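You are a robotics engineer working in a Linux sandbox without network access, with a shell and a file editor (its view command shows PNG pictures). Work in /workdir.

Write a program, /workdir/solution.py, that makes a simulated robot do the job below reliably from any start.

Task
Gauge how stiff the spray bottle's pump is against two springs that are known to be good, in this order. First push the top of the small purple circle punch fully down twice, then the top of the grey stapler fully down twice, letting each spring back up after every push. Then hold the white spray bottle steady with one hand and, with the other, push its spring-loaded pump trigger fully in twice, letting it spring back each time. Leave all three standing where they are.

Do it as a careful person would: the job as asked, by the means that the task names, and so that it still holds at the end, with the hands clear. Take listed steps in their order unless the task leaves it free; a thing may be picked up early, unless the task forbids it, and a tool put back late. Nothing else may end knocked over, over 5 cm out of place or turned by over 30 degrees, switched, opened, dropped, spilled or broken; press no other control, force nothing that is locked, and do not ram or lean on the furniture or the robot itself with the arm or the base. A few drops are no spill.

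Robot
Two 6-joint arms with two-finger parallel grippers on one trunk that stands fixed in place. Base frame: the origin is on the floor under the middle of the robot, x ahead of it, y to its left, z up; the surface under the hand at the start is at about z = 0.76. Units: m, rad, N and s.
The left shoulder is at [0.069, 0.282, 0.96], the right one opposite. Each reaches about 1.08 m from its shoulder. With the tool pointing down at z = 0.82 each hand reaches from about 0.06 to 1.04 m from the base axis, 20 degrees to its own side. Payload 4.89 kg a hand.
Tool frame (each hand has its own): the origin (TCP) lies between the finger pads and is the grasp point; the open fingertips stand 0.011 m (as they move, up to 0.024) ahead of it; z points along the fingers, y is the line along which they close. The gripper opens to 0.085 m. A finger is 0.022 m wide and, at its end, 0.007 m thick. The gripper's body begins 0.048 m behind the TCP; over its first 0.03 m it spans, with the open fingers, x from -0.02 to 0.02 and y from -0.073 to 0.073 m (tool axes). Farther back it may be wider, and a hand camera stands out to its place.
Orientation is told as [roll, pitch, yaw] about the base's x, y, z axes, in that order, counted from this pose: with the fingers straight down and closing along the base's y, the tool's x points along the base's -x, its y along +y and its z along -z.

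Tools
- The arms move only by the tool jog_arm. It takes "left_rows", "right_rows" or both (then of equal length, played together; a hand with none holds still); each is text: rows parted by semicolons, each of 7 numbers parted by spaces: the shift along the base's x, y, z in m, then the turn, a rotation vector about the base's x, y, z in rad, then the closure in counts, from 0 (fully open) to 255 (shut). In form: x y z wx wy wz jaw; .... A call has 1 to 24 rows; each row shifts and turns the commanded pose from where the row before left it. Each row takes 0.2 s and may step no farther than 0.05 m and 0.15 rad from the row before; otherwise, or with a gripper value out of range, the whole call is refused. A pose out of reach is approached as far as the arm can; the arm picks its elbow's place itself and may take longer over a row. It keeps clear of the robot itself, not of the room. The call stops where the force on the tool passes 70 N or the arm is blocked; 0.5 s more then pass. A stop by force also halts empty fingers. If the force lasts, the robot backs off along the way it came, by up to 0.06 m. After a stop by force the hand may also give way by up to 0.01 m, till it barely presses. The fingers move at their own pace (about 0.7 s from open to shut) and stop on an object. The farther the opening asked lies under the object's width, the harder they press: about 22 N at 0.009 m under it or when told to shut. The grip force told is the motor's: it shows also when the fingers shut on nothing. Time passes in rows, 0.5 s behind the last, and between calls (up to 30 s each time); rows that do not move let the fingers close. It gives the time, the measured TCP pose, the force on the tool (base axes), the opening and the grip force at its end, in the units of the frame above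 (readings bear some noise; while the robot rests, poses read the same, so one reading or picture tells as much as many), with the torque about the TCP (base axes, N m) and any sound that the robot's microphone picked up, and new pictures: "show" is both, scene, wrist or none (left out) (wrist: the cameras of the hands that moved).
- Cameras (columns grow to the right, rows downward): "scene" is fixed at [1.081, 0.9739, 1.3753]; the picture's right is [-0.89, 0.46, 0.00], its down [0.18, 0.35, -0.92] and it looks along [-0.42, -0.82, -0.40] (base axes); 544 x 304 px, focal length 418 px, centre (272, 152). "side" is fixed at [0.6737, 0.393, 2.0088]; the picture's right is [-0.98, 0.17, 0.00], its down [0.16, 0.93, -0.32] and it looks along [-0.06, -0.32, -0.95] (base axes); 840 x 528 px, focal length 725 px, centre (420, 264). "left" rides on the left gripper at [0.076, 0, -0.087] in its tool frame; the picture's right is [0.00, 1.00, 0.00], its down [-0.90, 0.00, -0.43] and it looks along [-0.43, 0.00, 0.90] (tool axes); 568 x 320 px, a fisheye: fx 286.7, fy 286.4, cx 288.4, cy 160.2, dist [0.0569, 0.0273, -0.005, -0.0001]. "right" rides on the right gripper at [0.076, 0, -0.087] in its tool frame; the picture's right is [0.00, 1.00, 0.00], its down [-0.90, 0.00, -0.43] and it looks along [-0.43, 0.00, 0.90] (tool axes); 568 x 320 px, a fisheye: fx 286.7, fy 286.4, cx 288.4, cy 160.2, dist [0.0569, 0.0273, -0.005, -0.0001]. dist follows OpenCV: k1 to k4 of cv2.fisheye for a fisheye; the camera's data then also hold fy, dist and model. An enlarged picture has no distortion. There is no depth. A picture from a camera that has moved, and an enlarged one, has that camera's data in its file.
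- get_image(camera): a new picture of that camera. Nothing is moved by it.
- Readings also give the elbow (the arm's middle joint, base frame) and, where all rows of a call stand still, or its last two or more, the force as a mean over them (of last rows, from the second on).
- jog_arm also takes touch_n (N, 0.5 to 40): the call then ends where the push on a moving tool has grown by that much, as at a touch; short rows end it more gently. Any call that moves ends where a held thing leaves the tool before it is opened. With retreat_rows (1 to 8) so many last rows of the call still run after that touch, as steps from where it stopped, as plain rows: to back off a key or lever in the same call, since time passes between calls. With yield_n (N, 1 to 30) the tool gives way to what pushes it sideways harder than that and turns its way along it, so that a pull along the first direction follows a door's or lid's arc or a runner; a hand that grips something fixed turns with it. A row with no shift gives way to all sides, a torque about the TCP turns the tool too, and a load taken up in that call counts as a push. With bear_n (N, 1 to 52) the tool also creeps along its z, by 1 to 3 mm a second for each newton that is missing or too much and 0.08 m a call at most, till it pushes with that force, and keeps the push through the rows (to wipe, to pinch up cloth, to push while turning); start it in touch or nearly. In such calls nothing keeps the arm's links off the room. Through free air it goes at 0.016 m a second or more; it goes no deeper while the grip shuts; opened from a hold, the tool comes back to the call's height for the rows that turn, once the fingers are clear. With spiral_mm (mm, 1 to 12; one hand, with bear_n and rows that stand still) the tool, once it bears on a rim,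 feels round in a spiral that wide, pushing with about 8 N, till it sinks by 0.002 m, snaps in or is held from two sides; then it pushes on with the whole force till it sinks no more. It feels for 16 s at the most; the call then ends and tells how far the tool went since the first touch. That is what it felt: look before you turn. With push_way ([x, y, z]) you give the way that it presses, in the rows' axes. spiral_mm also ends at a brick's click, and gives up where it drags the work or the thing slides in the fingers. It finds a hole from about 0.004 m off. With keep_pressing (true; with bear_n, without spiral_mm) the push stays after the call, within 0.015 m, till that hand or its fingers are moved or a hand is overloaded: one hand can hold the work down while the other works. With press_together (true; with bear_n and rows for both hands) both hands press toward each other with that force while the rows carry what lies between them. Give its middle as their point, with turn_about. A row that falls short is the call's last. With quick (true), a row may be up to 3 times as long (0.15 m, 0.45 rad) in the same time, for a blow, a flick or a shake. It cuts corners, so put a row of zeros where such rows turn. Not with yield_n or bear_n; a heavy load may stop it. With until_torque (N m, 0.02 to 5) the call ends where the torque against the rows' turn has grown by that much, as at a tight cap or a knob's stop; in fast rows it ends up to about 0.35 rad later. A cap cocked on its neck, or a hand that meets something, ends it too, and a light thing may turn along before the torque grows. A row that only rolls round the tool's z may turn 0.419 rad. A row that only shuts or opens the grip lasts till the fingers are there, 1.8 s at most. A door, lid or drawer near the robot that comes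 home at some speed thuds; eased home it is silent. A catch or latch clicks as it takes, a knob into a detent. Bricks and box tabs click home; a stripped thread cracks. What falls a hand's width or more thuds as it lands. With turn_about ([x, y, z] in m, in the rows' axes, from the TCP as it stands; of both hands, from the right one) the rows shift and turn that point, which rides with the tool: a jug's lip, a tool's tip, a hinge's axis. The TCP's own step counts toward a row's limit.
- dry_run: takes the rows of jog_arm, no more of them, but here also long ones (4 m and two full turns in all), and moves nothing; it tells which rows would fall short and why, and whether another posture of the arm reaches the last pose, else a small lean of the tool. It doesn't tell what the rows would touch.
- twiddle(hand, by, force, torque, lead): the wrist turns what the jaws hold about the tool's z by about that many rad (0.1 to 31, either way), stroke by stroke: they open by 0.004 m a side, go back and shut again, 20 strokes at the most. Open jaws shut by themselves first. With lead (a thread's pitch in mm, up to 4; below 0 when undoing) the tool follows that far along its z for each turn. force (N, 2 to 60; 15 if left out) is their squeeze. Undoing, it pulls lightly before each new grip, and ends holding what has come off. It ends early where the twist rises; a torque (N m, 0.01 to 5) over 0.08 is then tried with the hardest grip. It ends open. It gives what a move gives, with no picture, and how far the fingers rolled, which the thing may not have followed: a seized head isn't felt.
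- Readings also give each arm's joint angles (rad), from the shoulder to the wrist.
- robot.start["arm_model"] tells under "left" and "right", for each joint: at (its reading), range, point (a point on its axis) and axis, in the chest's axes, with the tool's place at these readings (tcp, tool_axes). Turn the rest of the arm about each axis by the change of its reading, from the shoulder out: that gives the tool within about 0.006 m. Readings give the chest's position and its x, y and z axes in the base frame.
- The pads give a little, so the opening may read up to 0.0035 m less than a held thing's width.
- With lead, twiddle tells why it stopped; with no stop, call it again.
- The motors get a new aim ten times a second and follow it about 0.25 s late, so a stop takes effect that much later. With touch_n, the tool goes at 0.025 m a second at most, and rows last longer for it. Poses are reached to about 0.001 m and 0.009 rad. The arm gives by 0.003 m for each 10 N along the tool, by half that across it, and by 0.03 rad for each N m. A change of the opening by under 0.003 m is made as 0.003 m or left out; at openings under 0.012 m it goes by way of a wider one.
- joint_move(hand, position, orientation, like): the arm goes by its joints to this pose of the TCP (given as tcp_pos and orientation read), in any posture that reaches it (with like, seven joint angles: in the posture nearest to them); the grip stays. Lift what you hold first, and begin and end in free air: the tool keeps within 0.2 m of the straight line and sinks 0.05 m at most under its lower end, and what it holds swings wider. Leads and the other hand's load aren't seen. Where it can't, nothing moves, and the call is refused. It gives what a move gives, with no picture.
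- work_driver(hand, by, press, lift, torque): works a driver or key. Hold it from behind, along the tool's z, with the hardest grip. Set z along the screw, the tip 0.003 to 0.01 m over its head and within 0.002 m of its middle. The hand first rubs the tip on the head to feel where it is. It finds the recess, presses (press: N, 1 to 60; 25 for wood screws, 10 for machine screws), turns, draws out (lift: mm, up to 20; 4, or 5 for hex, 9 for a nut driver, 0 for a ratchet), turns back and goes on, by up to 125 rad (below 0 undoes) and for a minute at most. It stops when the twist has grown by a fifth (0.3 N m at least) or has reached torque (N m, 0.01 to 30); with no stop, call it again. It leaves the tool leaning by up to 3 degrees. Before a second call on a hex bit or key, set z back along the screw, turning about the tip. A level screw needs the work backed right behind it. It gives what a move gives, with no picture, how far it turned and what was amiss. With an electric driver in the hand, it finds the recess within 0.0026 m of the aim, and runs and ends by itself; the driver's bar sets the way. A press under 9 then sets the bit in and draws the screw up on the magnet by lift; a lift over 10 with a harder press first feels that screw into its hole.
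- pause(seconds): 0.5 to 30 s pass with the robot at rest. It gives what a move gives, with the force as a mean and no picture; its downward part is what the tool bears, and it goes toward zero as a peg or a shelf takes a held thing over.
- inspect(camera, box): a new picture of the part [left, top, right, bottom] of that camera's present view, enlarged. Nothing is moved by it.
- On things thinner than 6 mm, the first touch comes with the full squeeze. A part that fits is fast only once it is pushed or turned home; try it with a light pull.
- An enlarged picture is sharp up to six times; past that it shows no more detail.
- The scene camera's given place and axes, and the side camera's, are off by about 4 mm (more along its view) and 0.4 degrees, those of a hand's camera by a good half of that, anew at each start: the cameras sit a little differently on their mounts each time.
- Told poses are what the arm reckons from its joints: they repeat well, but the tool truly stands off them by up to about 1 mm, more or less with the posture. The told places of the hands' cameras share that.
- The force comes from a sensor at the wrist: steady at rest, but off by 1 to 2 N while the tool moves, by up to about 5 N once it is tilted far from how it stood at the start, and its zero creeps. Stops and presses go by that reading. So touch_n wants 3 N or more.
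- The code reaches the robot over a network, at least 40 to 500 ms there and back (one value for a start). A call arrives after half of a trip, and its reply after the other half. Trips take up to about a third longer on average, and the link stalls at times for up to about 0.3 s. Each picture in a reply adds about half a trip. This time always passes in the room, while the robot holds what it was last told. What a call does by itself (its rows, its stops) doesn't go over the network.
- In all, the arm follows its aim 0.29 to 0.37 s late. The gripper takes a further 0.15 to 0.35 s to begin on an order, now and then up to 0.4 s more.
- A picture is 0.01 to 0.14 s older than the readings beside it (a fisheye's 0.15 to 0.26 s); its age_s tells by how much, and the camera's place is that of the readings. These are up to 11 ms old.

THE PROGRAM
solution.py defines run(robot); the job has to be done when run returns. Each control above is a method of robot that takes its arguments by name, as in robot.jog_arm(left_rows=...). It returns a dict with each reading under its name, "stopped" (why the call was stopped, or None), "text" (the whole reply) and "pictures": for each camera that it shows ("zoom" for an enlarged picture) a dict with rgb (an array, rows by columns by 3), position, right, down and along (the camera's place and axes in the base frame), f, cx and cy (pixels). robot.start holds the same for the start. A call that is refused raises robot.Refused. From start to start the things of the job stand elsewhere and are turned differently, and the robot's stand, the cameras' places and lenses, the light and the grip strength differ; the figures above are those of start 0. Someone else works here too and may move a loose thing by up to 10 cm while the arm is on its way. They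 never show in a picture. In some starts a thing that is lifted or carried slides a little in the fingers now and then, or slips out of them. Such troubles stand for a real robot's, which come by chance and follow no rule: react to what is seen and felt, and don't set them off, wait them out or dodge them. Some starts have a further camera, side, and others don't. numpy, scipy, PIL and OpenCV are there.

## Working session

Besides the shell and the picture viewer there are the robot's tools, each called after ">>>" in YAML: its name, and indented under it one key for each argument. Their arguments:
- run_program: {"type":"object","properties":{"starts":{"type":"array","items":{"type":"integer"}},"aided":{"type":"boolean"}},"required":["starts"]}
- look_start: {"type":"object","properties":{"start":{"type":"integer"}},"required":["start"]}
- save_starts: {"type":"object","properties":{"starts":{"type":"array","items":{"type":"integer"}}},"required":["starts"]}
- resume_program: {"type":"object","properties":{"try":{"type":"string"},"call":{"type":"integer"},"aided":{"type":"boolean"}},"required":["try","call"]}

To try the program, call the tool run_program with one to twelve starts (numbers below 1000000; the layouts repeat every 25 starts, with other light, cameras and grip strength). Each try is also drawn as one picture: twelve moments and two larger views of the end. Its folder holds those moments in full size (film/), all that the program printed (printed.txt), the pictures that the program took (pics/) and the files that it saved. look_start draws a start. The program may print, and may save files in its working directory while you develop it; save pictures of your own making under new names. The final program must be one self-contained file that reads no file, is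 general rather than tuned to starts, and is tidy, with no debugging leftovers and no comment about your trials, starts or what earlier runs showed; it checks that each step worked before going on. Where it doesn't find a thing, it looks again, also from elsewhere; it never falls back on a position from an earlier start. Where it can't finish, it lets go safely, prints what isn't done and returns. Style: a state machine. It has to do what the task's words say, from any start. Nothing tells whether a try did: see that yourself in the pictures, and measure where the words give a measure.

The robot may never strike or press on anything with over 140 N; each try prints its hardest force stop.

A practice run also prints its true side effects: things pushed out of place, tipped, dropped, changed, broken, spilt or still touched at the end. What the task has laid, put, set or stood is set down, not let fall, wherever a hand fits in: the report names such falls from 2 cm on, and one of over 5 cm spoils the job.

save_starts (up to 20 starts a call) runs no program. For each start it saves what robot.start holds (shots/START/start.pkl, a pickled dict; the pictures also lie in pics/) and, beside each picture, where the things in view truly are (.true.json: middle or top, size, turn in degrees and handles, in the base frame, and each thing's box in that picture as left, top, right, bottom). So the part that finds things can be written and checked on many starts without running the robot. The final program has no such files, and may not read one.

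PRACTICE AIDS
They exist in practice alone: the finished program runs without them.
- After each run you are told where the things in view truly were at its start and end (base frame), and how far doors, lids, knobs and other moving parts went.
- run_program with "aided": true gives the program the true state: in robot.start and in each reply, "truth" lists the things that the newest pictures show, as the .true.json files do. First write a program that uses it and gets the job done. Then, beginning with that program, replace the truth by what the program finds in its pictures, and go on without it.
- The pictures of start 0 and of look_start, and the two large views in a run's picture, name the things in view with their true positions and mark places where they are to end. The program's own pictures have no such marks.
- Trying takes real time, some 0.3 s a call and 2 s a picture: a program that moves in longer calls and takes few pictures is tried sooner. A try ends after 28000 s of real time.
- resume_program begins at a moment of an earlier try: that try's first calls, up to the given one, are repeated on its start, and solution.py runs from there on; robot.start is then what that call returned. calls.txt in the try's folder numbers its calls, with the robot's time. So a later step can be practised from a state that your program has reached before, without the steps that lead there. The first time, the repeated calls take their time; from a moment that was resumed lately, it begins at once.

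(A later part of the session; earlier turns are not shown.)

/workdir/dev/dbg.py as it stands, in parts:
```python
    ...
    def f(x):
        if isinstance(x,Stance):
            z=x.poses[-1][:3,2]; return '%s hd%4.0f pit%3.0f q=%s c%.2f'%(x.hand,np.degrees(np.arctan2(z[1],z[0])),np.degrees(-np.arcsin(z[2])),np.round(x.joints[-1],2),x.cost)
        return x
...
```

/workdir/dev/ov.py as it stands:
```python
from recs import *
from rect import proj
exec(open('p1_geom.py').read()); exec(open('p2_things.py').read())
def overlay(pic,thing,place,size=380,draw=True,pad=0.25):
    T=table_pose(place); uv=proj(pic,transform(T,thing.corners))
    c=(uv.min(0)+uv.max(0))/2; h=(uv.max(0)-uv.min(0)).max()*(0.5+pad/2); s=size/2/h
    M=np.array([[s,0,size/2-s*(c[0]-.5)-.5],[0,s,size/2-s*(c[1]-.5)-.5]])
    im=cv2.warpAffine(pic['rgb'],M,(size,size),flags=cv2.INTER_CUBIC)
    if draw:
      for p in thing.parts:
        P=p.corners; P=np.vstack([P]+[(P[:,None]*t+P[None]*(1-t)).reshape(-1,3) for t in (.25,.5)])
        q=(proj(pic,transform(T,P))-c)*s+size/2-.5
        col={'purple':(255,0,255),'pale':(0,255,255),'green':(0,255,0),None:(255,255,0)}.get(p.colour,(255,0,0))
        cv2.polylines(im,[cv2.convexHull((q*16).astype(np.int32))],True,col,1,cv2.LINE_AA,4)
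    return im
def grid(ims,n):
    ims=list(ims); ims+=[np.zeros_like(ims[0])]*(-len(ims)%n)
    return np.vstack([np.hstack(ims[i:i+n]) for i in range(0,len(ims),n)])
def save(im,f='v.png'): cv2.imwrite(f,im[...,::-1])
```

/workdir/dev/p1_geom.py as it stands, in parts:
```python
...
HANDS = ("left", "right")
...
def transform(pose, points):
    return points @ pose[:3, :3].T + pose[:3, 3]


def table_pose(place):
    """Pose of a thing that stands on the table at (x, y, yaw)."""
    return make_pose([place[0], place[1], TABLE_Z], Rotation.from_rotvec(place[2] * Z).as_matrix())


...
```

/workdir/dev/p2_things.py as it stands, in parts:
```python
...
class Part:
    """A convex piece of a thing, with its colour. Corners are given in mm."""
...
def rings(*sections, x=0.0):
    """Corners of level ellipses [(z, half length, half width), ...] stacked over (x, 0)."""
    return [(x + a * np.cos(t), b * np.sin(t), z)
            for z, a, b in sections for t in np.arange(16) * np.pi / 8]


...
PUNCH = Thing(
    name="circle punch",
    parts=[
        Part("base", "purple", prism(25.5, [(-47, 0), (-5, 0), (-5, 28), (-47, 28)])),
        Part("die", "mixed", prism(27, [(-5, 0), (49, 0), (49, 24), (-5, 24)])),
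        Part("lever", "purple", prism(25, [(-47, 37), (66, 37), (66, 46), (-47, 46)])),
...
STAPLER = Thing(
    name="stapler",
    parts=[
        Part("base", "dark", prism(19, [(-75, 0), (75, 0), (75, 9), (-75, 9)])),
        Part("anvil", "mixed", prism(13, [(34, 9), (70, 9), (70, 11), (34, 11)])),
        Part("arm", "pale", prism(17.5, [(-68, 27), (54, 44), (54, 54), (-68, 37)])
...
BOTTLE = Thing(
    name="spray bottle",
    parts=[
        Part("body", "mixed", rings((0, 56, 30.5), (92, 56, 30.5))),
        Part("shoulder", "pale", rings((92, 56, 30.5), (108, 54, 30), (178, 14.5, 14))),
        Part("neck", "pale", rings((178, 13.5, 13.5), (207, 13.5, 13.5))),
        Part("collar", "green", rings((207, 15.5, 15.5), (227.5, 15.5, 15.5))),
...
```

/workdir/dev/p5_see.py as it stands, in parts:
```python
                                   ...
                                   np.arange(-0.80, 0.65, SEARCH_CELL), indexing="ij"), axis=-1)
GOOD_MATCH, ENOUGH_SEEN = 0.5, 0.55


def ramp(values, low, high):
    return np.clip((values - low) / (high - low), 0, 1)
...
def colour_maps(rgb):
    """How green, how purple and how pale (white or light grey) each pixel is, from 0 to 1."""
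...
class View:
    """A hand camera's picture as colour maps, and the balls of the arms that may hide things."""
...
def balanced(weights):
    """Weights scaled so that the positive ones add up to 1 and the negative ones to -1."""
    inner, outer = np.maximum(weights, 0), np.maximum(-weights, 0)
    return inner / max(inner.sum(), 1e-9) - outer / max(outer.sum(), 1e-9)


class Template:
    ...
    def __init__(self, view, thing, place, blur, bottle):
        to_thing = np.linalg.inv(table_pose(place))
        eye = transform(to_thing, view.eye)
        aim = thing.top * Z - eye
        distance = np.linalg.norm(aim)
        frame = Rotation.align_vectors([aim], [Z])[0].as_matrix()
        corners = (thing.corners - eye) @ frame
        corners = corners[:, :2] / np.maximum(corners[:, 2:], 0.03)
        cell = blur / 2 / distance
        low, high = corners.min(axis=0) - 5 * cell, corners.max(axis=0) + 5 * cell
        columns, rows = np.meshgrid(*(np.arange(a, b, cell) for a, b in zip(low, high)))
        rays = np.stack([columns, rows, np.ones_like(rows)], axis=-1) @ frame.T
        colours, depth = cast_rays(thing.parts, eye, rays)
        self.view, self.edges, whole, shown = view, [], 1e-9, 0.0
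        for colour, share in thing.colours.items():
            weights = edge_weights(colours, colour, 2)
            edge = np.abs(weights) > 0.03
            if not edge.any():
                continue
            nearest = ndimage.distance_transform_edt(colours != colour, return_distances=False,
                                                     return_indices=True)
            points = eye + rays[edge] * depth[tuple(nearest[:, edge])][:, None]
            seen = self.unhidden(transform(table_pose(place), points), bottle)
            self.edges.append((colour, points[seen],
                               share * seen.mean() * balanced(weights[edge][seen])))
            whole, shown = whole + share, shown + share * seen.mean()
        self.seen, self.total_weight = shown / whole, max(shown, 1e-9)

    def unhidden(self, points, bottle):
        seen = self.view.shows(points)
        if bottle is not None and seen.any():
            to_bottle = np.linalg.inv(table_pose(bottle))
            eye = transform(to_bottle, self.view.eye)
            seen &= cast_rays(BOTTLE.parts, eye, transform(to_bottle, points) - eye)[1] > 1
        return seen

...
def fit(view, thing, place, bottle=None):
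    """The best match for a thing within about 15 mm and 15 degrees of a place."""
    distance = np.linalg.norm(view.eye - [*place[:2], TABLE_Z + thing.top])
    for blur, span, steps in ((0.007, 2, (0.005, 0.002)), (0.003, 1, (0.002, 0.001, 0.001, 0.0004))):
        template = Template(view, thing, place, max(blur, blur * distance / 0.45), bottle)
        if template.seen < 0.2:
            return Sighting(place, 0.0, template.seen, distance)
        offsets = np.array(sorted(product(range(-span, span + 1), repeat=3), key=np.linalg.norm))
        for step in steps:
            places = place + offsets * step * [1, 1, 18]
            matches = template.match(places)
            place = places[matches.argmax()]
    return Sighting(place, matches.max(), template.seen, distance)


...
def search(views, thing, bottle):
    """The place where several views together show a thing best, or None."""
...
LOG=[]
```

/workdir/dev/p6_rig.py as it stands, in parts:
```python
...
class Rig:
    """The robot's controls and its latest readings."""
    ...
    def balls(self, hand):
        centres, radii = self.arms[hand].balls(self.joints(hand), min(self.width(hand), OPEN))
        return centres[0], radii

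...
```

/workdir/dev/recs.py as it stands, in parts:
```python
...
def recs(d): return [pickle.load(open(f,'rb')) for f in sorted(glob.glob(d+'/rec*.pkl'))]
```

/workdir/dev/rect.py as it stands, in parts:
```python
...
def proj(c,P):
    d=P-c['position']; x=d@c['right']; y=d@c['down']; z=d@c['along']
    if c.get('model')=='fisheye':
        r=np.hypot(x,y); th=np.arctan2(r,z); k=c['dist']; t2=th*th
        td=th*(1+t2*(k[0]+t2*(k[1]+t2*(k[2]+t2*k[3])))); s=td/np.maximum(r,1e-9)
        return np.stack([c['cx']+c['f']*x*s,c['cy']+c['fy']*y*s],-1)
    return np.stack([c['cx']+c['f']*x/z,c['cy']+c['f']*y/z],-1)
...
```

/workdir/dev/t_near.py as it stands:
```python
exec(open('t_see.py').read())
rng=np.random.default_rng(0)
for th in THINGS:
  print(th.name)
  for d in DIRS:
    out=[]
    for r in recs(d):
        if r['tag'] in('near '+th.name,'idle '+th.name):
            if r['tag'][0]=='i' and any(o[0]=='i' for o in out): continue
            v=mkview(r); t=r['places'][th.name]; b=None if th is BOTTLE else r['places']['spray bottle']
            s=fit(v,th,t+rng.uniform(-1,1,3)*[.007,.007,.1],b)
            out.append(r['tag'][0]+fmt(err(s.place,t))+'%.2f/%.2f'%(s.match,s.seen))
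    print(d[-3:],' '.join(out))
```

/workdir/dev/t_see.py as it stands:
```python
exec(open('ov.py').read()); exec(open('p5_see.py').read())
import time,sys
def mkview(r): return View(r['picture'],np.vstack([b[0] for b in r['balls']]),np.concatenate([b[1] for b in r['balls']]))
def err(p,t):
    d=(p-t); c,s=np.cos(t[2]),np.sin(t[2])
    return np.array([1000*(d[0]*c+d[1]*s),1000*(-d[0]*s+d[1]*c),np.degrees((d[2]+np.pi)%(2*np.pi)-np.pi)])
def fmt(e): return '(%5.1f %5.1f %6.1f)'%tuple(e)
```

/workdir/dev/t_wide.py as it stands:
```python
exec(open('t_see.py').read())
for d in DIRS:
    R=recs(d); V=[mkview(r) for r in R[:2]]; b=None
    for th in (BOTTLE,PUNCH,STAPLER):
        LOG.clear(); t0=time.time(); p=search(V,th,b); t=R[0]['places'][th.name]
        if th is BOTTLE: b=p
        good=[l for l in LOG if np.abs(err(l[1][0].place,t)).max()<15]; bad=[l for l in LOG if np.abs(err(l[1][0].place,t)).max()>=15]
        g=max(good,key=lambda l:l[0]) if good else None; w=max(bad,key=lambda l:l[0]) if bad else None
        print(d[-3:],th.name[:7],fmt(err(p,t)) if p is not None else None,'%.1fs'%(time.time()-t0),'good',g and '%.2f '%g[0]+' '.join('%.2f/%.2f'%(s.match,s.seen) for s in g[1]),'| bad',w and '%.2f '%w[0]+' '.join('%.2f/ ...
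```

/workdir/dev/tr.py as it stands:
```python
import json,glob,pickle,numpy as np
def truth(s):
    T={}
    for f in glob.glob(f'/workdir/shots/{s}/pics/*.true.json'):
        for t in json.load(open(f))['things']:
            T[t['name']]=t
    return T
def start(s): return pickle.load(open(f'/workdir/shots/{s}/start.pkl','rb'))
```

View /workdir/dev/v.png

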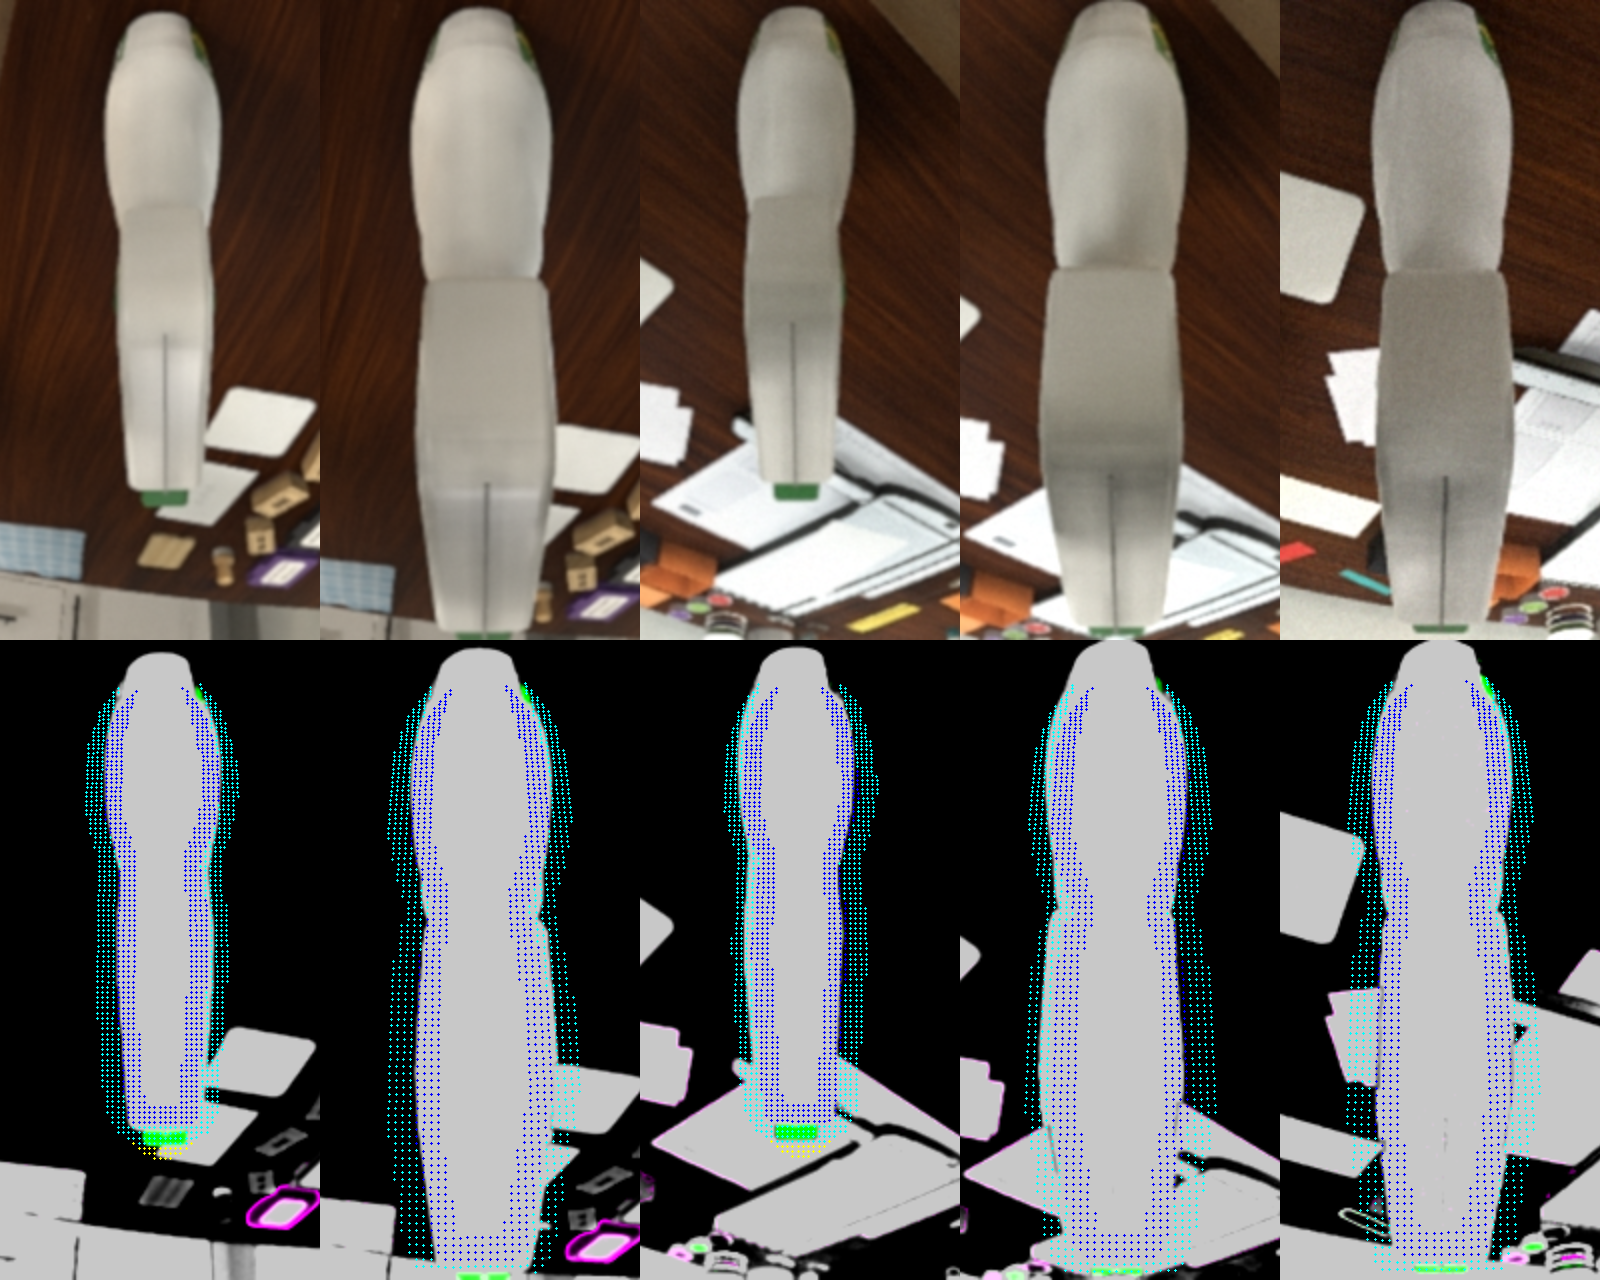

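```bash
cd /workdir/dev; python3 - <<'E'
s=open('p2_things.py').read()
s=s.replace('''        Part("body", "mixed", rings((0, 56, 30.5), (92, 56, 30.5))),
        Part("shoulder", "pale", rings((92, 56, 30.5), (108, 54, 30), (178, 14.5, 14))),
''','''        Part("body", "pale", rings((2, 54, 29), (92, 56, 30.5), (108, 54, 30), (178, 14.5, 14))),
        Part("label", "mixed", np.clip(rings((8, 56, 31), (94, 57, 31.5)), [-44, -32, 0], [44, 32, 94])),
''')
open('p2_things.py','w').write(s)
s=open('p5_see.py').read()
s=s.replace('''            edge = np.abs(weights) > 0.03
            if not edge.any():
                continue
''','''            edge = np.abs(weights) > 0.03
            if not edge.any():
                continue
            share *= min((weights > 0.03).sum() * (blur / 0.02) ** 2, 1)    # specks count less
''')
s=s.replace("for blur, span, steps in ((0.007, 2, (0.005, 0.002)), (0.003, 1, (0.002, 0.001, 0.001, 0.0004))):","for blur, span, steps in FIT_STAGES:")
s=s.replace("GOOD_MATCH, ENOUGH_SEEN = 0.5, 0.55\n","""GOOD_MATCH, ENOUGH_SEEN = 0.5, 0.55
# Stages of a fit: width of the edges, steps tried to each side, and the sizes of those steps.
FIT_STAGES = ((0.007, 2, (0.005, 0.002)), (0.004, 2, (0.0015,)), (0.003, 1, (0.001, 0.001, 0.0004)))
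""")
open('p5_see.py','w').write(s)
E
python3 t_wide.py | cut -c1-150 | grep spray; python3 t_near.py | tail -10
```

```text
rt4 spray b (  3.2   0.7    1.6) 2.0s good 0.74 0.74/1.00 0.00/0.06 | bad None
102 spray b (  0.3  -0.0   -1.6) 2.0s good 0.70 0.71/1.00 0.68/0.43 | bad None
112 spray b (  2.2   1.0   -1.1) 2.1s good 0.67 0.71/1.00 0.62/1.00 | bad None
114 spray b ( -2.8   0.6    1.4) 1.9s good 0.59 0.61/1.00 0.56/0.79 | bad None
119 spray b ( -1.5   0.4   -1.3) 1.9s good 0.67 0.67/1.00 0.32/0.23 | bad None
121 spray b ( -1.2   2.5   -0.2) 2.0s good 0.77 0.82/1.00 0.71/1.00 | bad None
122 spray b (  0.2   0.7   -0.7) 2.0s good 0.79 0.76/1.00 0.82/1.00 | bad None
t15 spray b ( -5.9  -1.4   -1.2) 1.8s good 0.72 0.72/1.00 0.00/0.12 | bad None
t16 spray b (  2.4  -3.3    0.9) 1.9s good 0.78 0.76/1.00 0.80/1.00 | bad None
spray bottle
rt4 n(  1.9   2.4   -0.3)0.87/1.00 i(  3.5   2.3    4.2)0.00/0.00 n(  2.2   1.3   -0.1)0.96/1.00 n(  1.8   1.0   -0.5)0.86/1.00
102 n(  3.8   0.8   -0.6)0.84/1.00 i(  8.0   3.5    2.8)0.00/0.04 n(  3.7  -0.2   -0.9)0.84/1.00 n(  0.3  -0.1    0.2)0.75/0.95
112 n(  0.5  -0.4   -0.2)0.88/1.00 i(  3.5  -2.1   -0.2)0.76/0.43 n(  1.5  -1.2   -0.0)0.82/1.00 n(  0.6  -1.8    1.2)0.75/1.00
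114 n( -3.8  -1.9    0.6)0.85/1.00 i( -2.9   0.8    1.8)0.56/0.80 n( -3.3  -2.4   -0.3)0.85/0.98 n( -3.6  -2.1    0.2)0.80/0.94
119 n( -0.6  -0.4   -0.5)0.83/1.00 i(  0.7  -6.5   -1.2)0.00/0.01 n(  0.9   0.3   -0.4)0.80/0.99 n( -2.7   0.4   -0.1)0.67/0.94
121 n( -2.1   0.8   -0.0)0.86/1.00 i(  2.1  -2.1    0.8)0.74/0.97 n( -2.8  -0.0   -0.1)0.90/0.98 n( -2.7   0.5   -0.2)0.88/0.93
122 n( -1.7  -0.8    0.1)0.91/1.00 i(  4.1   1.6    0.4)0.76/1.00 n( -3.1  -2.2   -0.2)0.88/0.98 n( -3.2  -2.0    0.0)0.81/0.94
t15 n( -2.4  -2.1    0.6)0.86/1.00 i(  2.1  -4.5   -2.0)0.00/0.00 n( -2.6  -1.8    0.9)0.71/0.98 n( -6.2  -1.8    0.0)0.72/0.94
t16 n(  0.9   1.3    0.7)0.89/1.00 i(  3.8  -2.8    0.4)0.69/1.00 n(  1.0   1.2    0.5)0.75/0.99 n( -1.5   1.1    0.5)0.79/0.96
```

```bash
cd /workdir/dev; cat > t_false.py <<'E'
exec(open('t_see.py').read())
import copy
GOOD_MATCH=0.3
for d in DIRS:
    R=recs(d); out=[]
    for th in (BOTTLE,PUNCH,STAPLER):
        V=[]
        t=R[0]['places'][th.name]
        for r in R[:2]:
            r=copy.deepcopy(r); uv=proj(r['picture'],transform(table_pose(t),th.corners)); h=cv2.convexHull(uv.astype(np.int32))
            im=np.ascontiguousarray(r['picture']['rgb']); cv2.fillConvexPoly(im,h,(45,20,10)); cv2.polylines(im,[h],True,(45,20,10),12); r['picture']['rgb']=im
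            V.append(mkview(r))
        LOG.clear(); p=search(V,th,None)
        w=max(LOG,key=lambda l:l[0]) if LOG else None
        w1=max(LOG,key=lambda l:l[1][0].match) if LOG else None
        out.append(th.name[:7]+' '+(('%.2f '%w[0]+' '.join('%.2f/%.2f'%(s.match,s.seen) for s in w[1])+str(np.round(w[1][0].place,2))+' single %.2f'%w1[1][0].match) if w else '-'))
    print(d[-3:],' | '.join(out))
E
cat > t_starts.py <<'E'
exec(open('t_see.py').read()); exec(open('p3_arm.py').read()); exec(open('p6_rig.py').read())
from tr import truth,start
class Rb: pass
def places(T):
    out={}
    if 'spray bottle' in T: b=T['spray bottle']; y=np.radians(b['yaw']+180); out[BOTTLE]=np.array([b['centre'][0]-0.002*np.cos(y),b['centre'][1]-0.002*np.sin(y),y])
    if 'stapler' in T: b=T['stapler']; out[STAPLER]=np.array([*b['centre'][:2],np.radians(b['yaw']+180)])
    if 'circle punch' in T: b=T['circle punch']; out[PUNCH]=np.array([*b['centre'][:2],np.radians(b['yaw']-90)])
    return out
for s in range(0,40):
    rb=Rb(); rb.start=start(s); rig=Rig(rb); B=[rig.balls(h) for h in HANDS]
    V=[View(rb.start['pictures'][h],np.vstack([b[0] for b in B]),np.concatenate([b[1] for b in B])) for h in HANDS]
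    P=places(truth(s)); out=[]
    for th in (BOTTLE,PUNCH,STAPLER):
        if th not in P: continue
        b=None if th is BOTTLE else P.get(BOTTLE)
        LOG.clear(); p=search(V,th,b); at=[fit(v,th,P[th],b) for v in V]
        out.append(th.name[:5]+' '+(fmt(err(p,P[th]))+'%.2f'%max(l[0] for l in LOG) if p is not None else 'None'+' '*20)+' at '+' '.join('%.2f/%.2f'%(a.match,a.seen) for a in at))
    print('%2d'%s,'|'.join(out),flush=True)
E
export OMP_NUM_THREADS=1 OPENBLAS_NUM_THREADS=1; python3 t_false.py > o1.txt & python3 t_starts.py; wait; cat o1.txt
```

```text
 0 spray None                     at 0.00/0.09 0.66/0.55|circl (  1.1   1.6   -0.6)0.72 at 0.65/1.00 0.80/1.00|stapl ( -2.4  -2.6    0.4)0.79 at 0.79/0.99 0.79/0.90
 1 spray None                     at 0.00/0.04 0.00/0.00|circl (  1.9  -5.0    0.8)0.62 at 0.59/1.00 0.69/0.58|stapl ( -4.0  -5.6    0.0)0.83 at 0.82/1.00 0.00/0.00
 2 spray ( -3.1   0.6   -1.5)0.80 at 0.00/0.02 0.78/0.98|circl ( -0.0   0.6    0.0)0.74 at 0.78/0.89 0.71/1.00|stapl (  1.4  -5.0   -0.8)0.77 at 0.77/0.91 0.78/0.52
 3 spray None                     at 0.68/0.27 0.64/0.33|circl (  5.1  -0.9   -0.1)0.68 at 0.71/1.00 0.63/0.92|stapl (  1.0   1.0    0.0)0.79 at 0.79/1.00 0.00/0.00
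 4 spray None                     at 0.00/0.00 0.79/0.80|circl ( -0.0  -0.0    0.5)0.71 at 0.71/0.86 0.72/1.00|stapl (  2.6  -2.6   -0.1)0.74 at 0.74/1.00 0.74/0.21
 5 spray ( -1.2  -1.1   -0.5)0.76 at 0.00/0.13 0.77/1.00|circl ( -0.4  -0.0   -0.4)0.56 at 0.40/1.00 0.76/0.86|stapl ( -2.4  -1.6    0.0)0.81 at 0.82/1.00 0.79/0.47
 6 spray ( -0.8  -2.0   -0.5)0.82 at 0.00/0.01 0.82/1.00|circl (  1.2  -0.8    0.4)0.65 at 0.66/1.00 0.65/1.00|stapl (  0.0  -1.4    0.0)0.83 at 0.84/1.00 0.78/0.44
 7 spray ( 11.0   0.7    5.0)0.63 at 0.68/0.91 0.23/0.26|circl (  3.6  -0.1    0.6)0.74 at 0.77/0.86 0.73/1.00|stapl (  2.0   0.6   -0.1)0.73 at 0.74/1.00 0.74/0.48
 8 spray ( -1.3   0.9    1.0)0.75 at 0.00/0.01 0.74/1.00|circl (  5.6   1.1    0.4)0.79 at 0.78/1.00 0.81/1.00|stapl (  2.0   1.8    0.0)0.78 at 0.78/1.00 0.78/1.00
 9 spray None                     at 0.00/0.10 0.00/0.16|circl ( -5.0  -0.0    0.6)0.75 at 0.70/1.00 0.82/0.84|stapl (  2.0  -9.4   -0.1)0.79 at 0.78/1.00 0.79/1.00
10 spray None                     at 0.00/0.19 0.67/0.38|circl ( -1.9   1.4    0.0)0.60 at 0.59/1.00 0.66/0.49|stapl ( -1.4  -4.4    0.3)0.73 at 0.75/1.00 0.70/1.00
11 spray None                     at 0.00/0.13 0.61/0.36|circl (  1.4   1.1   -0.6)0.72 at 0.60/1.00 0.84/0.90|stapl (  2.4   1.0    0.0)0.77 at 0.75/1.00 0.78/0.79
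12 spray None                     at 0.00/0.09 0.88/0.30|stapl (  0.0  -1.4    0.0)0.75 at 0.76/1.00 0.00/0.00
13 spray None                     at 0.00/0.09 0.56/0.33|circl (  0.4   1.0    0.1)0.53 at 0.55/1.00 0.51/0.72|stapl (  0.6  -2.9   -0.4)0.77 at 0.79/1.00 0.76/1.00
14 spray None                     at 0.00/0.16 0.00/0.17|circl (  0.5  -7.4   -1.1)0.70 at 0.63/1.00 0.77/0.88|stapl (  3.6  -3.0    0.3)0.78 at 0.79/1.00 0.77/0.86
15 spray ( -4.4  -4.2   -0.8)0.76 at 0.00/0.00 0.76/0.62|circl (  1.9  -1.0    0.4)0.72 at 0.67/0.85 0.75/1.00|stapl ( -0.6  -1.4   -0.1)0.75 at 0.73/1.00 0.75/0.75
16 spray None                     at 0.00/0.08 0.74/0.57|circl (  2.1   5.0   -0.5)0.72 at 0.70/1.00 0.75/0.79|stapl ( -1.6  -6.0   -0.3)0.72 at 0.72/0.97 0.73/0.84
17 spray None                     at 0.00/0.00 0.00/0.15|circl (  1.4  -1.4   -1.1)0.66 at 0.55/1.00 0.78/1.00|stapl (  1.6  -1.0   -0.4)0.74 at 0.73/1.00 0.76/0.62
18 spray None                     at 0.00/0.00 0.50/0.51|circl ( -1.6  -0.0   -0.4)0.63 at 0.63/1.00 0.00/0.19|stapl (  1.1  -4.4    0.0)0.83 at 0.83/1.00 0.00/0.00
19 spray ( -0.2   1.6   -2.8)0.76 at 0.00/0.05 0.76/0.84|circl ( -1.3   0.2   -0.9)0.70 at 0.69/1.00 0.70/1.00|stapl ( -1.4  -4.5    0.4)0.79 at 0.79/1.00 0.80/0.49
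20 spray ( -0.2   0.3   -2.0)0.72 at 0.00/0.00 0.72/0.92|circl (  1.4  -1.5    0.0)0.60 at 0.49/1.00 0.72/1.00|stapl (  0.9  -0.4   -0.4)0.70 at 0.69/1.00 0.74/0.45
21 spray None                     at 0.00/0.07 0.78/0.76|circl ( -0.4  -1.7   -0.3)0.72 at 0.67/1.00 0.77/1.00|stapl ( -1.1  -3.4    0.4)0.75 at 0.75/0.97 0.76/0.64
22 spray None                     at 0.00/0.19 0.00/0.01|circl (  2.0  -7.7    0.6)0.60 at 0.55/0.99 0.65/0.93|stapl ( -2.5  -2.4    0.6)0.80 at 0.81/1.00 0.79/0.49
23 spray None                     at 0.55/0.33 0.70/0.22|circl (  1.1  -1.4   -0.5)0.73 at 0.70/0.85 0.75/1.00|stapl ( -1.5  -4.6    0.3)0.77 at 0.75/1.00 0.79/0.69
24 spray ( -5.2  -0.2   -1.1)0.79 at 0.00/0.11 0.79/1.00|circl (  4.0  -1.4    0.0)0.63 at 0.64/1.00 0.79/0.30|stapl ( -1.6   1.0    0.4)0.77 at 0.77/1.00 0.76/0.68
25 spray None                     at 0.00/0.09 0.59/0.70|circl ( -0.4  -2.4    0.3)0.75 at 0.71/1.00 0.79/0.87|stapl (  1.0   0.6    0.6)0.79 at 0.78/1.00 0.79/1.00
26 spray None                     at 0.00/0.03 0.00/0.18|circl ( -1.7   2.0   -0.4)0.65 at 0.57/1.00 0.71/1.00|stapl ( -2.5   3.6  178.0)0.66 at 0.65/1.00 0.69/0.63
27 spray ( -3.7   0.3   -1.7)0.75 at 0.00/0.03 0.76/0.94|circl (  2.1   3.0   -0.4)0.64 at 0.70/1.00 0.58/1.00|stapl ( -0.6  -0.6    0.0)0.81 at 0.81/1.00 0.00/0.18
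28 spray ( -1.5   3.2   -0.3)0.72 at 0.00/0.06 0.74/1.00|circl ( -1.1   2.4    0.0)0.63 at 0.64/1.00 0.63/1.00|stapl ( -2.1  -3.6    0.0)0.83 at 0.82/1.00 0.00/0.06
29 spray (  2.2   7.2    2.1)0.78 at 0.00/0.00 0.77/0.83|circl (  2.6  -1.6    0.0)0.59 at 0.42/1.00 0.77/1.00|stapl ( -0.4  -0.0    0.4)0.78 at 0.79/1.00 0.00/0.15
30 spray None                     at 0.00/0.14 0.75/0.81|circl (  2.3  -1.0    0.6)0.75 at 0.72/0.81 0.78/1.00|stapl (-302.0 -83.9    7.2)0.78 at 0.75/1.00 0.78/0.75
31 spray ( -2.4  -0.2    0.4)0.88 at 0.00/0.10 0.87/0.86|circl (  2.4   1.1    0.0)0.67 at 0.80/1.00 0.54/1.00|stapl (  2.4  -3.4    0.0)0.76 at 0.76/1.00 0.00/0.11
32 spray None                     at 0.00/0.18 0.55/0.45|circl (  3.8  -1.6    0.4)0.65 at 0.54/1.00 0.75/1.00|stapl ( -0.1   2.0    0.1)0.78 at 0.78/1.00 0.80/0.55
33 spray ( -2.3   2.5   -0.1)0.78 at 0.00/0.00 0.78/1.00|circl (  0.8   0.4   -0.4)0.77 at 0.75/0.96 0.79/0.98|stapl (  1.5  -3.4    0.2)0.79 at 0.79/1.00 0.78/0.95
34 spray ( -1.4  -2.5   -1.2)0.74 at 0.00/0.00 0.72/0.70|circl ( -2.4   3.4    0.0)0.50 at 0.28/1.00 0.72/1.00|stapl (  1.9  -1.6    0.0)0.77 at 0.77/1.00 0.76/0.59
35 spray None                     at 0.68/0.40 0.67/0.44|circl (  1.0  -2.0    0.2)0.77 at 0.76/0.69 0.77/0.73|stapl (  1.0  -3.5   -0.7)0.77 at 0.76/1.00 0.78/1.00
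36 spray None                     at 0.00/0.04 0.61/0.57|circl (  1.5  -1.5    0.1)0.79 at 0.77/1.00 0.81/1.00|stapl ( -1.0   0.6    0.0)0.76 at 0.74/1.00 0.78/0.73
37 spray ( -3.5  -2.5   -0.4)0.75 at 0.00/0.04 0.74/1.00|circl (  1.5  -3.1    0.2)0.78 at 0.77/0.96 0.80/1.00|stapl ( -5.0  -2.0    0.0)0.77 at 0.83/1.00 0.71/0.93
38 spray None                     at 0.00/0.00 0.88/0.29|circl ( -0.6  -2.0   -0.5)0.74 at 0.78/0.90 0.70/1.00|stapl ( -1.0  -1.4    0.0)0.83 at 0.83/1.00 0.00/0.00
39 spray None                     at 0.00/0.17 0.00/0.16|circl ( -1.6  -5.0    0.0)0.66 at 0.54/1.00 0.80/0.91|stapl (  2.0  -2.1    0.6)0.80 at 0.80/1.00 0.82/0.69
rt4 spray b - | circle  - | stapler 0.39 0.37/1.00 0.40/1.00[0.86 0.22 3.07] single 0.40
102 spray b - | circle  0.35 0.42/0.97 0.25/0.75[ 0.95 -0.7   1.49] single 0.42 | stapler 0.49 0.51/1.00 0.47/1.00[ 0.77 -0.12  1.51] single 0.51
112 spray b - | circle  0.32 0.34/1.00 0.28/0.64[ 0.9  -0.72  1.52] single 0.35 | stapler 0.44 0.49/1.00 0.40/1.00[ 0.71 -0.12  1.61] single 0.49
114 spray b 0.27 0.36/1.00 0.07/0.63[ 0.9   0.13 -0.12] single 0.36 | circle  - | stapler 0.40 0.42/1.00 0.38/1.00[0.86 0.3  3.24] single 0.73
119 spray b - | circle  0.30 0.32/0.59 0.30/1.00[ 0.95 -0.74  4.66] single 0.32 | stapler 0.47 0.47/0.79 0.00/0.00[ 0.4  -0.81  3.02] single 0.47
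121 spray b - | circle  - | stapler 0.40 0.41/1.00 0.38/1.00[0.87 0.25 3.2 ] single 0.46
122 spray b - | circle  0.33 0.37/0.72 0.31/1.00[ 0.9  -0.7   1.42] single 0.37 | stapler 0.53 0.55/1.00 0.51/1.00[ 0.71 -0.12  1.61] single 0.55
t15 spray b - | circle  - | stapler 0.46 0.57/1.00 0.35/1.00[ 0.76 -0.17  1.62] single 0.57
t16 spray b - | circle  0.35 0.42/0.94 0.27/0.91[ 0.96 -0.71  1.49] single 0.42 | stapler 0.42 0.42/1.00 0.00/0.00[ 0.58 -0.73  0.28] single 0.53
```

```bash
cd /workdir/dev; python3 - <<'E'
src=open('t_starts.py').read(); exec(src[:src.index('for s in range')])
ims=[];ms=[]
for s,h,th in ((34,'left',PUNCH),(5,'left',PUNCH),(29,'left',PUNCH),(20,'left',PUNCH),(26,'left',STAPLER),(26,'right',STAPLER)):
    st=start(s); pic=st['pictures'][h]; P=places(truth(s)); m=colour_maps(pic['rgb'])
    ims.append(overlay(pic,th,P[th],size=260,draw=False))
    im=np.clip(m['pale'][...,None]*[200,200,200]+m['green'][...,None]*[0,255,0]+m['purple'][...,None]*[255,0,255],0,255).astype(np.uint8)
    ms.append(overlay(dict(pic,rgb=im),th,P[th],size=260))
big=np.hstack([start(30)['pictures'][h]['rgb'] for h in HANDS]); big=cv2.resize(big,(1560,440))
save(np.vstack([np.hstack(ims),np.hstack(ms),big]))
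E
```

```text
(no output)
```

View /workdir/dev/v.png

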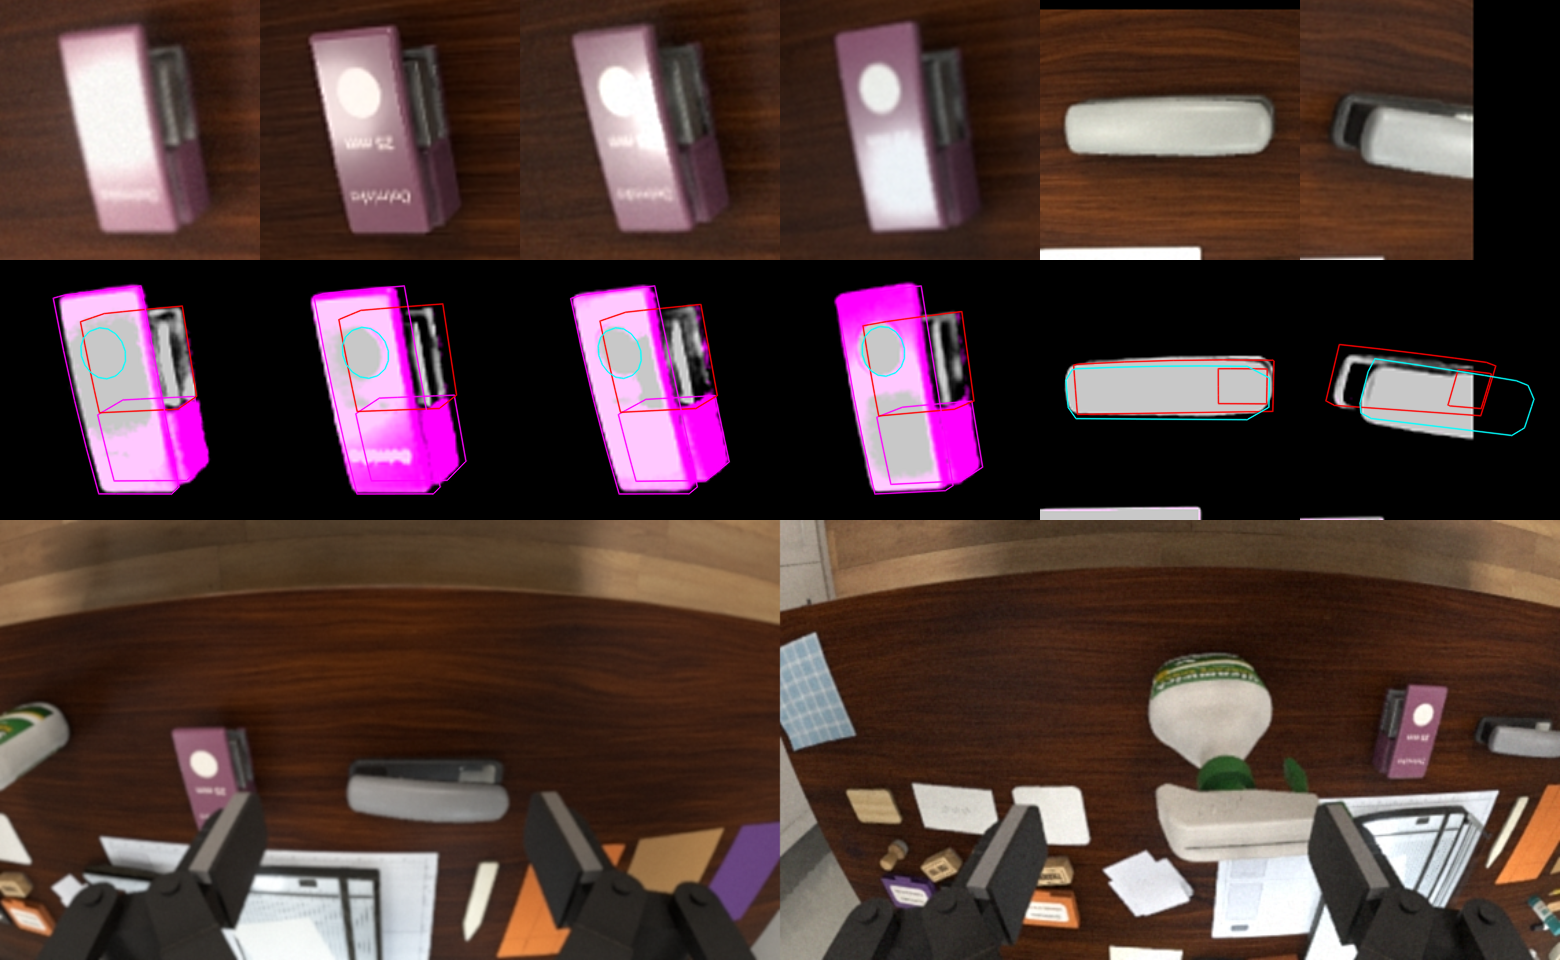

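```bash
cd /workdir/dev; python3 - <<'E'
s=open('p5_see.py').read()
s=s.replace('''            seen = self.unhidden(transform(table_pose(place), points), bottle)
            self.edges.append((colour, points[seen],
                               share * seen.mean() * balanced(weights[edge][seen])))
''','''            seen = self.unhidden(transform(table_pose(place), points), bottle)
            weights = weights[edge] * (1 + END * (np.abs(points[:, 0]) > 0.055))      # the ends tell most
            self.edges.append((colour, points[seen], share * seen.mean() * balanced(weights[seen])))
''')
s=s.replace("LOG=[]","LOG=[];END=0")
open('p5_see.py','w').write(s)
E
cat > t_flip.py <<'E'
exec(open('t_see.py').read())
for base in ('dark','mixed'):
  STAPLER.parts[0].colour=base
  for END in (0,3):
    print(base,END)
    for d in DIRS:
        out=[]
        for r in recs(d):
            if r['tag'] in('wide','near stapler'):
                v=mkview(r); t=r['places']['stapler']; b=r['places']['spray bottle']
                a=fit(v,STAPLER,t,b); f=max((fit(v,STAPLER,t+[0,dy,np.pi-.07],b) for dy in(-.01,0,.01)),key=lambda s:s.match)
                out.append('%.2f %+.2f'%(a.match,a.match-f.match))
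        print(' ',d[-3:],' | '.join(out))
E
python3 t_flip.py
```

```text
dark 0
  rt4 0.78 -0.00 | 0.76 +0.12 | 0.75 +0.05 | 0.78 +0.02
  102 0.81 +0.02 | 0.79 +0.10 | 0.77 +0.08 | 0.84 +0.09
  112 0.74 +0.01 | 0.80 +0.06 | 0.74 +0.08 | 0.82 +0.13
  114 0.79 +0.02 | 0.83 +0.13 | 0.82 +0.06 | 0.81 +0.06
  119 0.79 +0.02 | 0.79 +0.09 | 0.71 +0.06 | 0.80 +0.07
  121 0.78 +0.02 | 0.80 +0.12 | 0.71 +0.08 | 0.83 +0.14
  122 0.76 +0.02 | 0.83 +0.06 | 0.75 +0.07 | 0.81 +0.13
  t15 0.76 +0.04 | 0.78 +0.10 | 0.73 +0.08 | 0.81 +0.13
  t16 0.74 +0.01 | 0.82 +0.10 | 0.68 +0.04 | 0.74 +0.00
dark 3
  rt4 0.79 +0.01 | 0.78 +0.15 | 0.79 +0.07 | 0.75 -0.01
  102 0.81 +0.02 | 0.78 +0.10 | 0.78 +0.12 | 0.81 +0.11
  112 0.76 +0.02 | 0.81 +0.09 | 0.75 +0.13 | 0.82 +0.18
  114 0.79 +0.02 | 0.83 +0.16 | 0.82 +0.11 | 0.79 +0.07
  119 0.80 +0.05 | 0.79 +0.12 | 0.77 +0.10 | 0.78 +0.07
  121 0.77 +0.02 | 0.81 +0.16 | 0.71 +0.13 | 0.82 +0.20
  122 0.78 +0.02 | 0.83 +0.09 | 0.74 +0.12 | 0.80 +0.18
  t15 0.76 +0.09 | 0.79 +0.13 | 0.73 +0.15 | 0.79 +0.18
  t16 0.77 +0.03 | 0.82 +0.13 | 0.73 +0.08 | 0.69 -0.06
mixed 0
  rt4 0.81 +0.00 | 0.82 +0.06 | 0.83 +0.07 | 0.77 -0.03
  102 0.83 +0.03 | 0.85 +0.05 | 0.81 +0.08 | 0.81 +0.09
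  112 0.83 +0.02 | 0.84 +0.03 | 0.79 +0.09 | 0.82 +0.15
  114 0.81 +0.02 | 0.85 +0.08 | 0.83 +0.09 | 0.80 +0.05
  119 0.82 +0.04 | 0.84 +0.07 | 0.83 +0.06 | 0.80 +0.04
  121 0.81 +0.04 | 0.84 +0.08 | 0.78 +0.09 | 0.82 +0.17
  122 0.82 +0.03 | 0.85 +0.02 | 0.79 +0.10 | 0.79 +0.13
  t15 0.79 +0.06 | 0.83 +0.06 | 0.80 +0.11 | 0.81 +0.16
  t16 0.81 -0.00 | 0.86 +0.07 | 0.83 +0.07 | 0.74 -0.07
mixed 3
  rt4 0.81 +0.02 | 0.82 +0.11 | 0.83 +0.10 | 0.74 -0.03
  102 0.85 +0.05 | 0.85 +0.10 | 0.80 +0.13 | 0.80 +0.13
  112 0.79 +0.02 | 0.84 +0.06 | 0.76 +0.13 | 0.81 +0.22
  114 0.81 +0.03 | 0.86 +0.15 | 0.83 +0.14 | 0.80 +0.10
  119 0.81 +0.06 | 0.85 +0.10 | 0.83 +0.11 | 0.79 +0.06
  121 0.78 +0.03 | 0.83 +0.14 | 0.73 +0.16 | 0.81 +0.24
  122 0.82 +0.06 | 0.85 +0.06 | 0.75 +0.16 | 0.76 +0.21
  t15 0.77 +0.09 | 0.83 +0.11 | 0.77 +0.18 | 0.79 +0.23
  t16 0.84 +0.01 | 0.84 +0.10 | 0.83 +0.09 | 0.69 -0.11
```

```bash
cd /workdir/runs; for d in 008_start119 008_start122 008_start15; do echo $d; grep -E "^# (depth|force|sound|holder)" $d/printed.txt | tr -d ',' | awk 'NR<=40' | cut -c1-170; done
```

```text
008_start119
# sound at 12
# depth [0.0 0.8 2.9 4.6 6.4 7.7 7.8 8.5 9.6 10.6 11.8 12.8 13.8 15.0 16.1 17.2 17.9 17.9 18.0]
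# force [0.0 -0.2 -0.1 -0.1 0.1 1.0 4.4 5.9 7.6 8.5 9.9 11.1 12.6 13.5 14.4 15.8 17.2 20.6 24.2]
# sound at 13
# depth [0.0 2.0 3.3 5.2 7.1 8.4 8.5 9.3 10.1 11.0 12.3 12.9 14.5 16.0 16.8 17.7 18.5 18.6 18.7]
# force [0.0 0.0 0.0 0.1 0.0 0.4 4.1 5.6 7.0 8.3 10.1 10.8 12.0 13.6 14.3 15.5 16.6 20.0 24.2]
# sound at 14
# depth [0.0 1.8 3.6 5.3 6.5 8.0 9.3 11.4 12.5 14.5 15.4 17.0 18.8 20.0 21.5 21.5 21.6]
# force [0.0 -0.5 -0.2 -0.4 0.8 1.4 1.5 2.3 2.6 3.0 3.5 4.0 4.1 4.0 5.9 9.0 12.0]
# sound at 14
# depth [0.0 2.2 4.1 5.3 6.8 8.2 10.0 11.5 12.5 14.8 16.6 17.5 18.7 21.1 22.1 22.2 22.2]
# force [0.0 -0.1 0.1 0.0 1.2 1.7 2.4 2.8 3.3 3.8 4.1 4.6 4.9 5.2 5.3 9.3 11.9]
# sound at 14
# depth [0.0 1.4 3.6 5.4 6.8 8.6 10.4 11.5 13.2 13.4 13.6 15.6 16.4 17.5 19.8 20.5 22.2 23.3 24.0 24.0 24.0]
# force [0.0 0.3 0.2 -0.1 -0.1 0.1 0.0 0.2 1.4 4.7 6.4 7.3 8.1 8.4 9.8 10.5 11.2 11.7 12.9 15.8 18.6]
# holder made [3.  0.2 0. ] drift [ 0.2  0.2 -0.1  0.7 -4.1 -4.3]
# sound at 14
# depth [0.0 1.9 3.8 5.0 7.1 8.9 10.3 12.0 14.1 14.1 14.3 14.7 16.7 17.8 19.7 20.4 22.0 23.1 24.5 24.5 24.7 24.6]
# force [0.0 0.2 0.3 0.2 0.3 0.3 0.1 0.3 0.9 3.6 6.6 7.0 8.4 8.8 9.6 10.3 10.9 11.3 12.8 15.2 17.2 20.4]
# holder made [2.9 1.1 0. ] drift [ 0.6 -0.1  0.   1.4  1.7  0.5]
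008_start122
# sound at 13
# depth [0.0 2.1 4.3 5.9 7.0 9.0 10.1 10.3 12.0 13.2 13.7 15.3 17.0 18.1 18.8 20.2 21.1 21.2 21.3]
# force [0.0 0.1 0.3 0.2 -0.1 0.2 2.8 5.3 7.0 7.9 8.6 9.8 11.0 12.3 13.1 14.8 15.4 19.8 24.5]
# sound at 13
# depth [0.0 1.7 2.7 4.9 6.7 8.8 9.3 9.7 11.4 12.3 13.6 14.9 15.8 17.1 18.1 19.4 20.3 20.4 20.5]
# force [0.0 0.2 0.4 0.5 0.6 0.8 1.8 5.4 7.1 8.6 9.5 10.9 11.9 13.0 14.0 15.3 15.9 20.5 25.3]
# sound at 14
# depth [0.0 1.2 3.0 5.1 6.3 7.6 9.2 11.2 12.3 13.7 15.3 16.5 17.9 20.0 21.4 21.5 21.6]
# force [0.0 0.5 0.7 0.1 1.3 2.4 2.9 3.1 3.3 3.2 3.1 4.0 4.4 4.6 5.5 10.2 12.9]
# sound at 14
# depth [0.0 2.0 3.0 5.1 6.8 8.1 9.4 11.3 12.3 14.0 15.7 16.8 18.3 20.3 21.5 21.8 21.9]
# force [0.0 0.3 0.2 0.2 1.4 1.7 2.2 2.6 2.5 3.8 4.2 4.8 5.1 4.5 5.4 10.4 12.6]
# sound at 14
# depth [0.0 1.8 4.2 5.3 7.2 9.2 11.1 11.9 14.0 14.7 15.2 15.4 17.1 19.3 20.8 22.4 23.8 25.1 25.8 26.2 25.8]
# force [0.0 -0.0 0.1 0.1 -0.4 0.4 0.2 -0.1 0.3 3.3 5.4 6.6 7.8 8.9 9.6 10.7 10.6 11.3 14.6 16.4 18.9]
# holder made [0.2 5.  0. ] drift [-0.3  0.8 -0.2 12.3 -4.7 -0.5]
# sound at 15
# depth [0.0 1.0 3.4 5.4 6.3 8.4 10.2 11.7 13.5 15.0 15.7 16.3 18.0 19.1 20.9 22.6 23.8 25.2 26.9 26.8 26.8]
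# force [0.0 -0.0 0.5 0.3 0.5 -0.2 0.7 0.9 0.9 2.5 5.2 7.8 9.1 9.4 10.1 10.8 11.4 12.1 12.6 16.1 17.8]
# holder made [0.1 3.2 0. ] drift [-0.4  0.6 -0.2  5.9 -1.3 -2. ]
008_start15
# sound at 13
# depth [0.0 1.9 3.8 4.6 6.8 8.3 8.3 9.2 10.0 11.0 12.3 13.1 13.8 15.2 16.0 17.8 18.2 18.3]
# force [0.0 0.3 0.4 0.4 0.2 1.3 4.5 6.4 7.4 8.6 10.1 11.0 12.3 13.6 14.6 16.1 17.9 21.9]
# sound at 13
# depth [0.0 0.8 2.9 4.9 6.0 7.8 7.9 8.8 9.5 10.5 11.8 12.8 13.6 15.0 15.8 16.9 18.0 18.0 18.1]
# force [0.0 -0.2 0.3 0.6 0.6 1.0 4.6 6.7 7.6 8.9 10.2 11.2 12.2 13.6 14.8 16.1 18.2 20.4 24.5]
# sound at 13
# depth [0.0 2.3 4.3 5.4 7.0 8.4 9.6 11.9 12.8 14.7 16.1 17.7 18.9 20.8 21.0 21.1]
# force [0.0 -0.0 -0.1 0.6 1.5 2.0 2.3 2.5 3.0 3.0 3.4 3.5 4.0 4.8 6.5 10.9]
# sound at 13
# depth [0.0 1.7 2.5 4.5 5.9 7.2 8.4 10.7 12.0 13.8 15.3 17.0 18.0 19.8 20.2 20.3]
# force [0.0 0.0 0.2 1.3 2.0 2.5 2.6 3.0 3.4 3.7 4.6 4.4 5.1 5.6 7.0 12.1]
# sound at 16
# depth [0.0 2.3 4.0 5.0 7.1 9.3 10.0 12.1 14.3 15.0 15.7 16.6 17.2 19.0 20.2 21.8 23.4 24.9 26.1 26.8 27.9 28.4 28.4]
# force [0.0 -0.3 -0.1 -0.1 -0.2 -0.2 -0.4 -0.2 -0.1 -0.1 2.7 4.8 5.7 6.5 7.2 7.9 8.5 9.1 9.6 10.3 10.6 13.0 15.8]
# holder made [2.  2.6 0. ] drift [ 0.6  0.1  0.1  2.8 -1.4  5.3]
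# sound at 16
# depth [0.0 2.4 3.3 5.4 6.8 9.2 10.6 11.9 14.0 15.9 16.4 16.7 17.7 19.5 20.9 22.1 23.4 24.9 26.5 27.7 28.8 29.0 29.0 28.8]
# force [0.0 0.3 0.5 0.5 0.5 0.6 0.5 0.5 0.6 0.6 2.3 4.4 6.6 7.2 8.0 8.9 9.5 10.0 10.5 11.1 11.5 14.2 16.1 18.7]
# holder made [2.2 2.8 0. ] drift [ 0.6  0.8  0.1 -2.8  0.   3.5]
```

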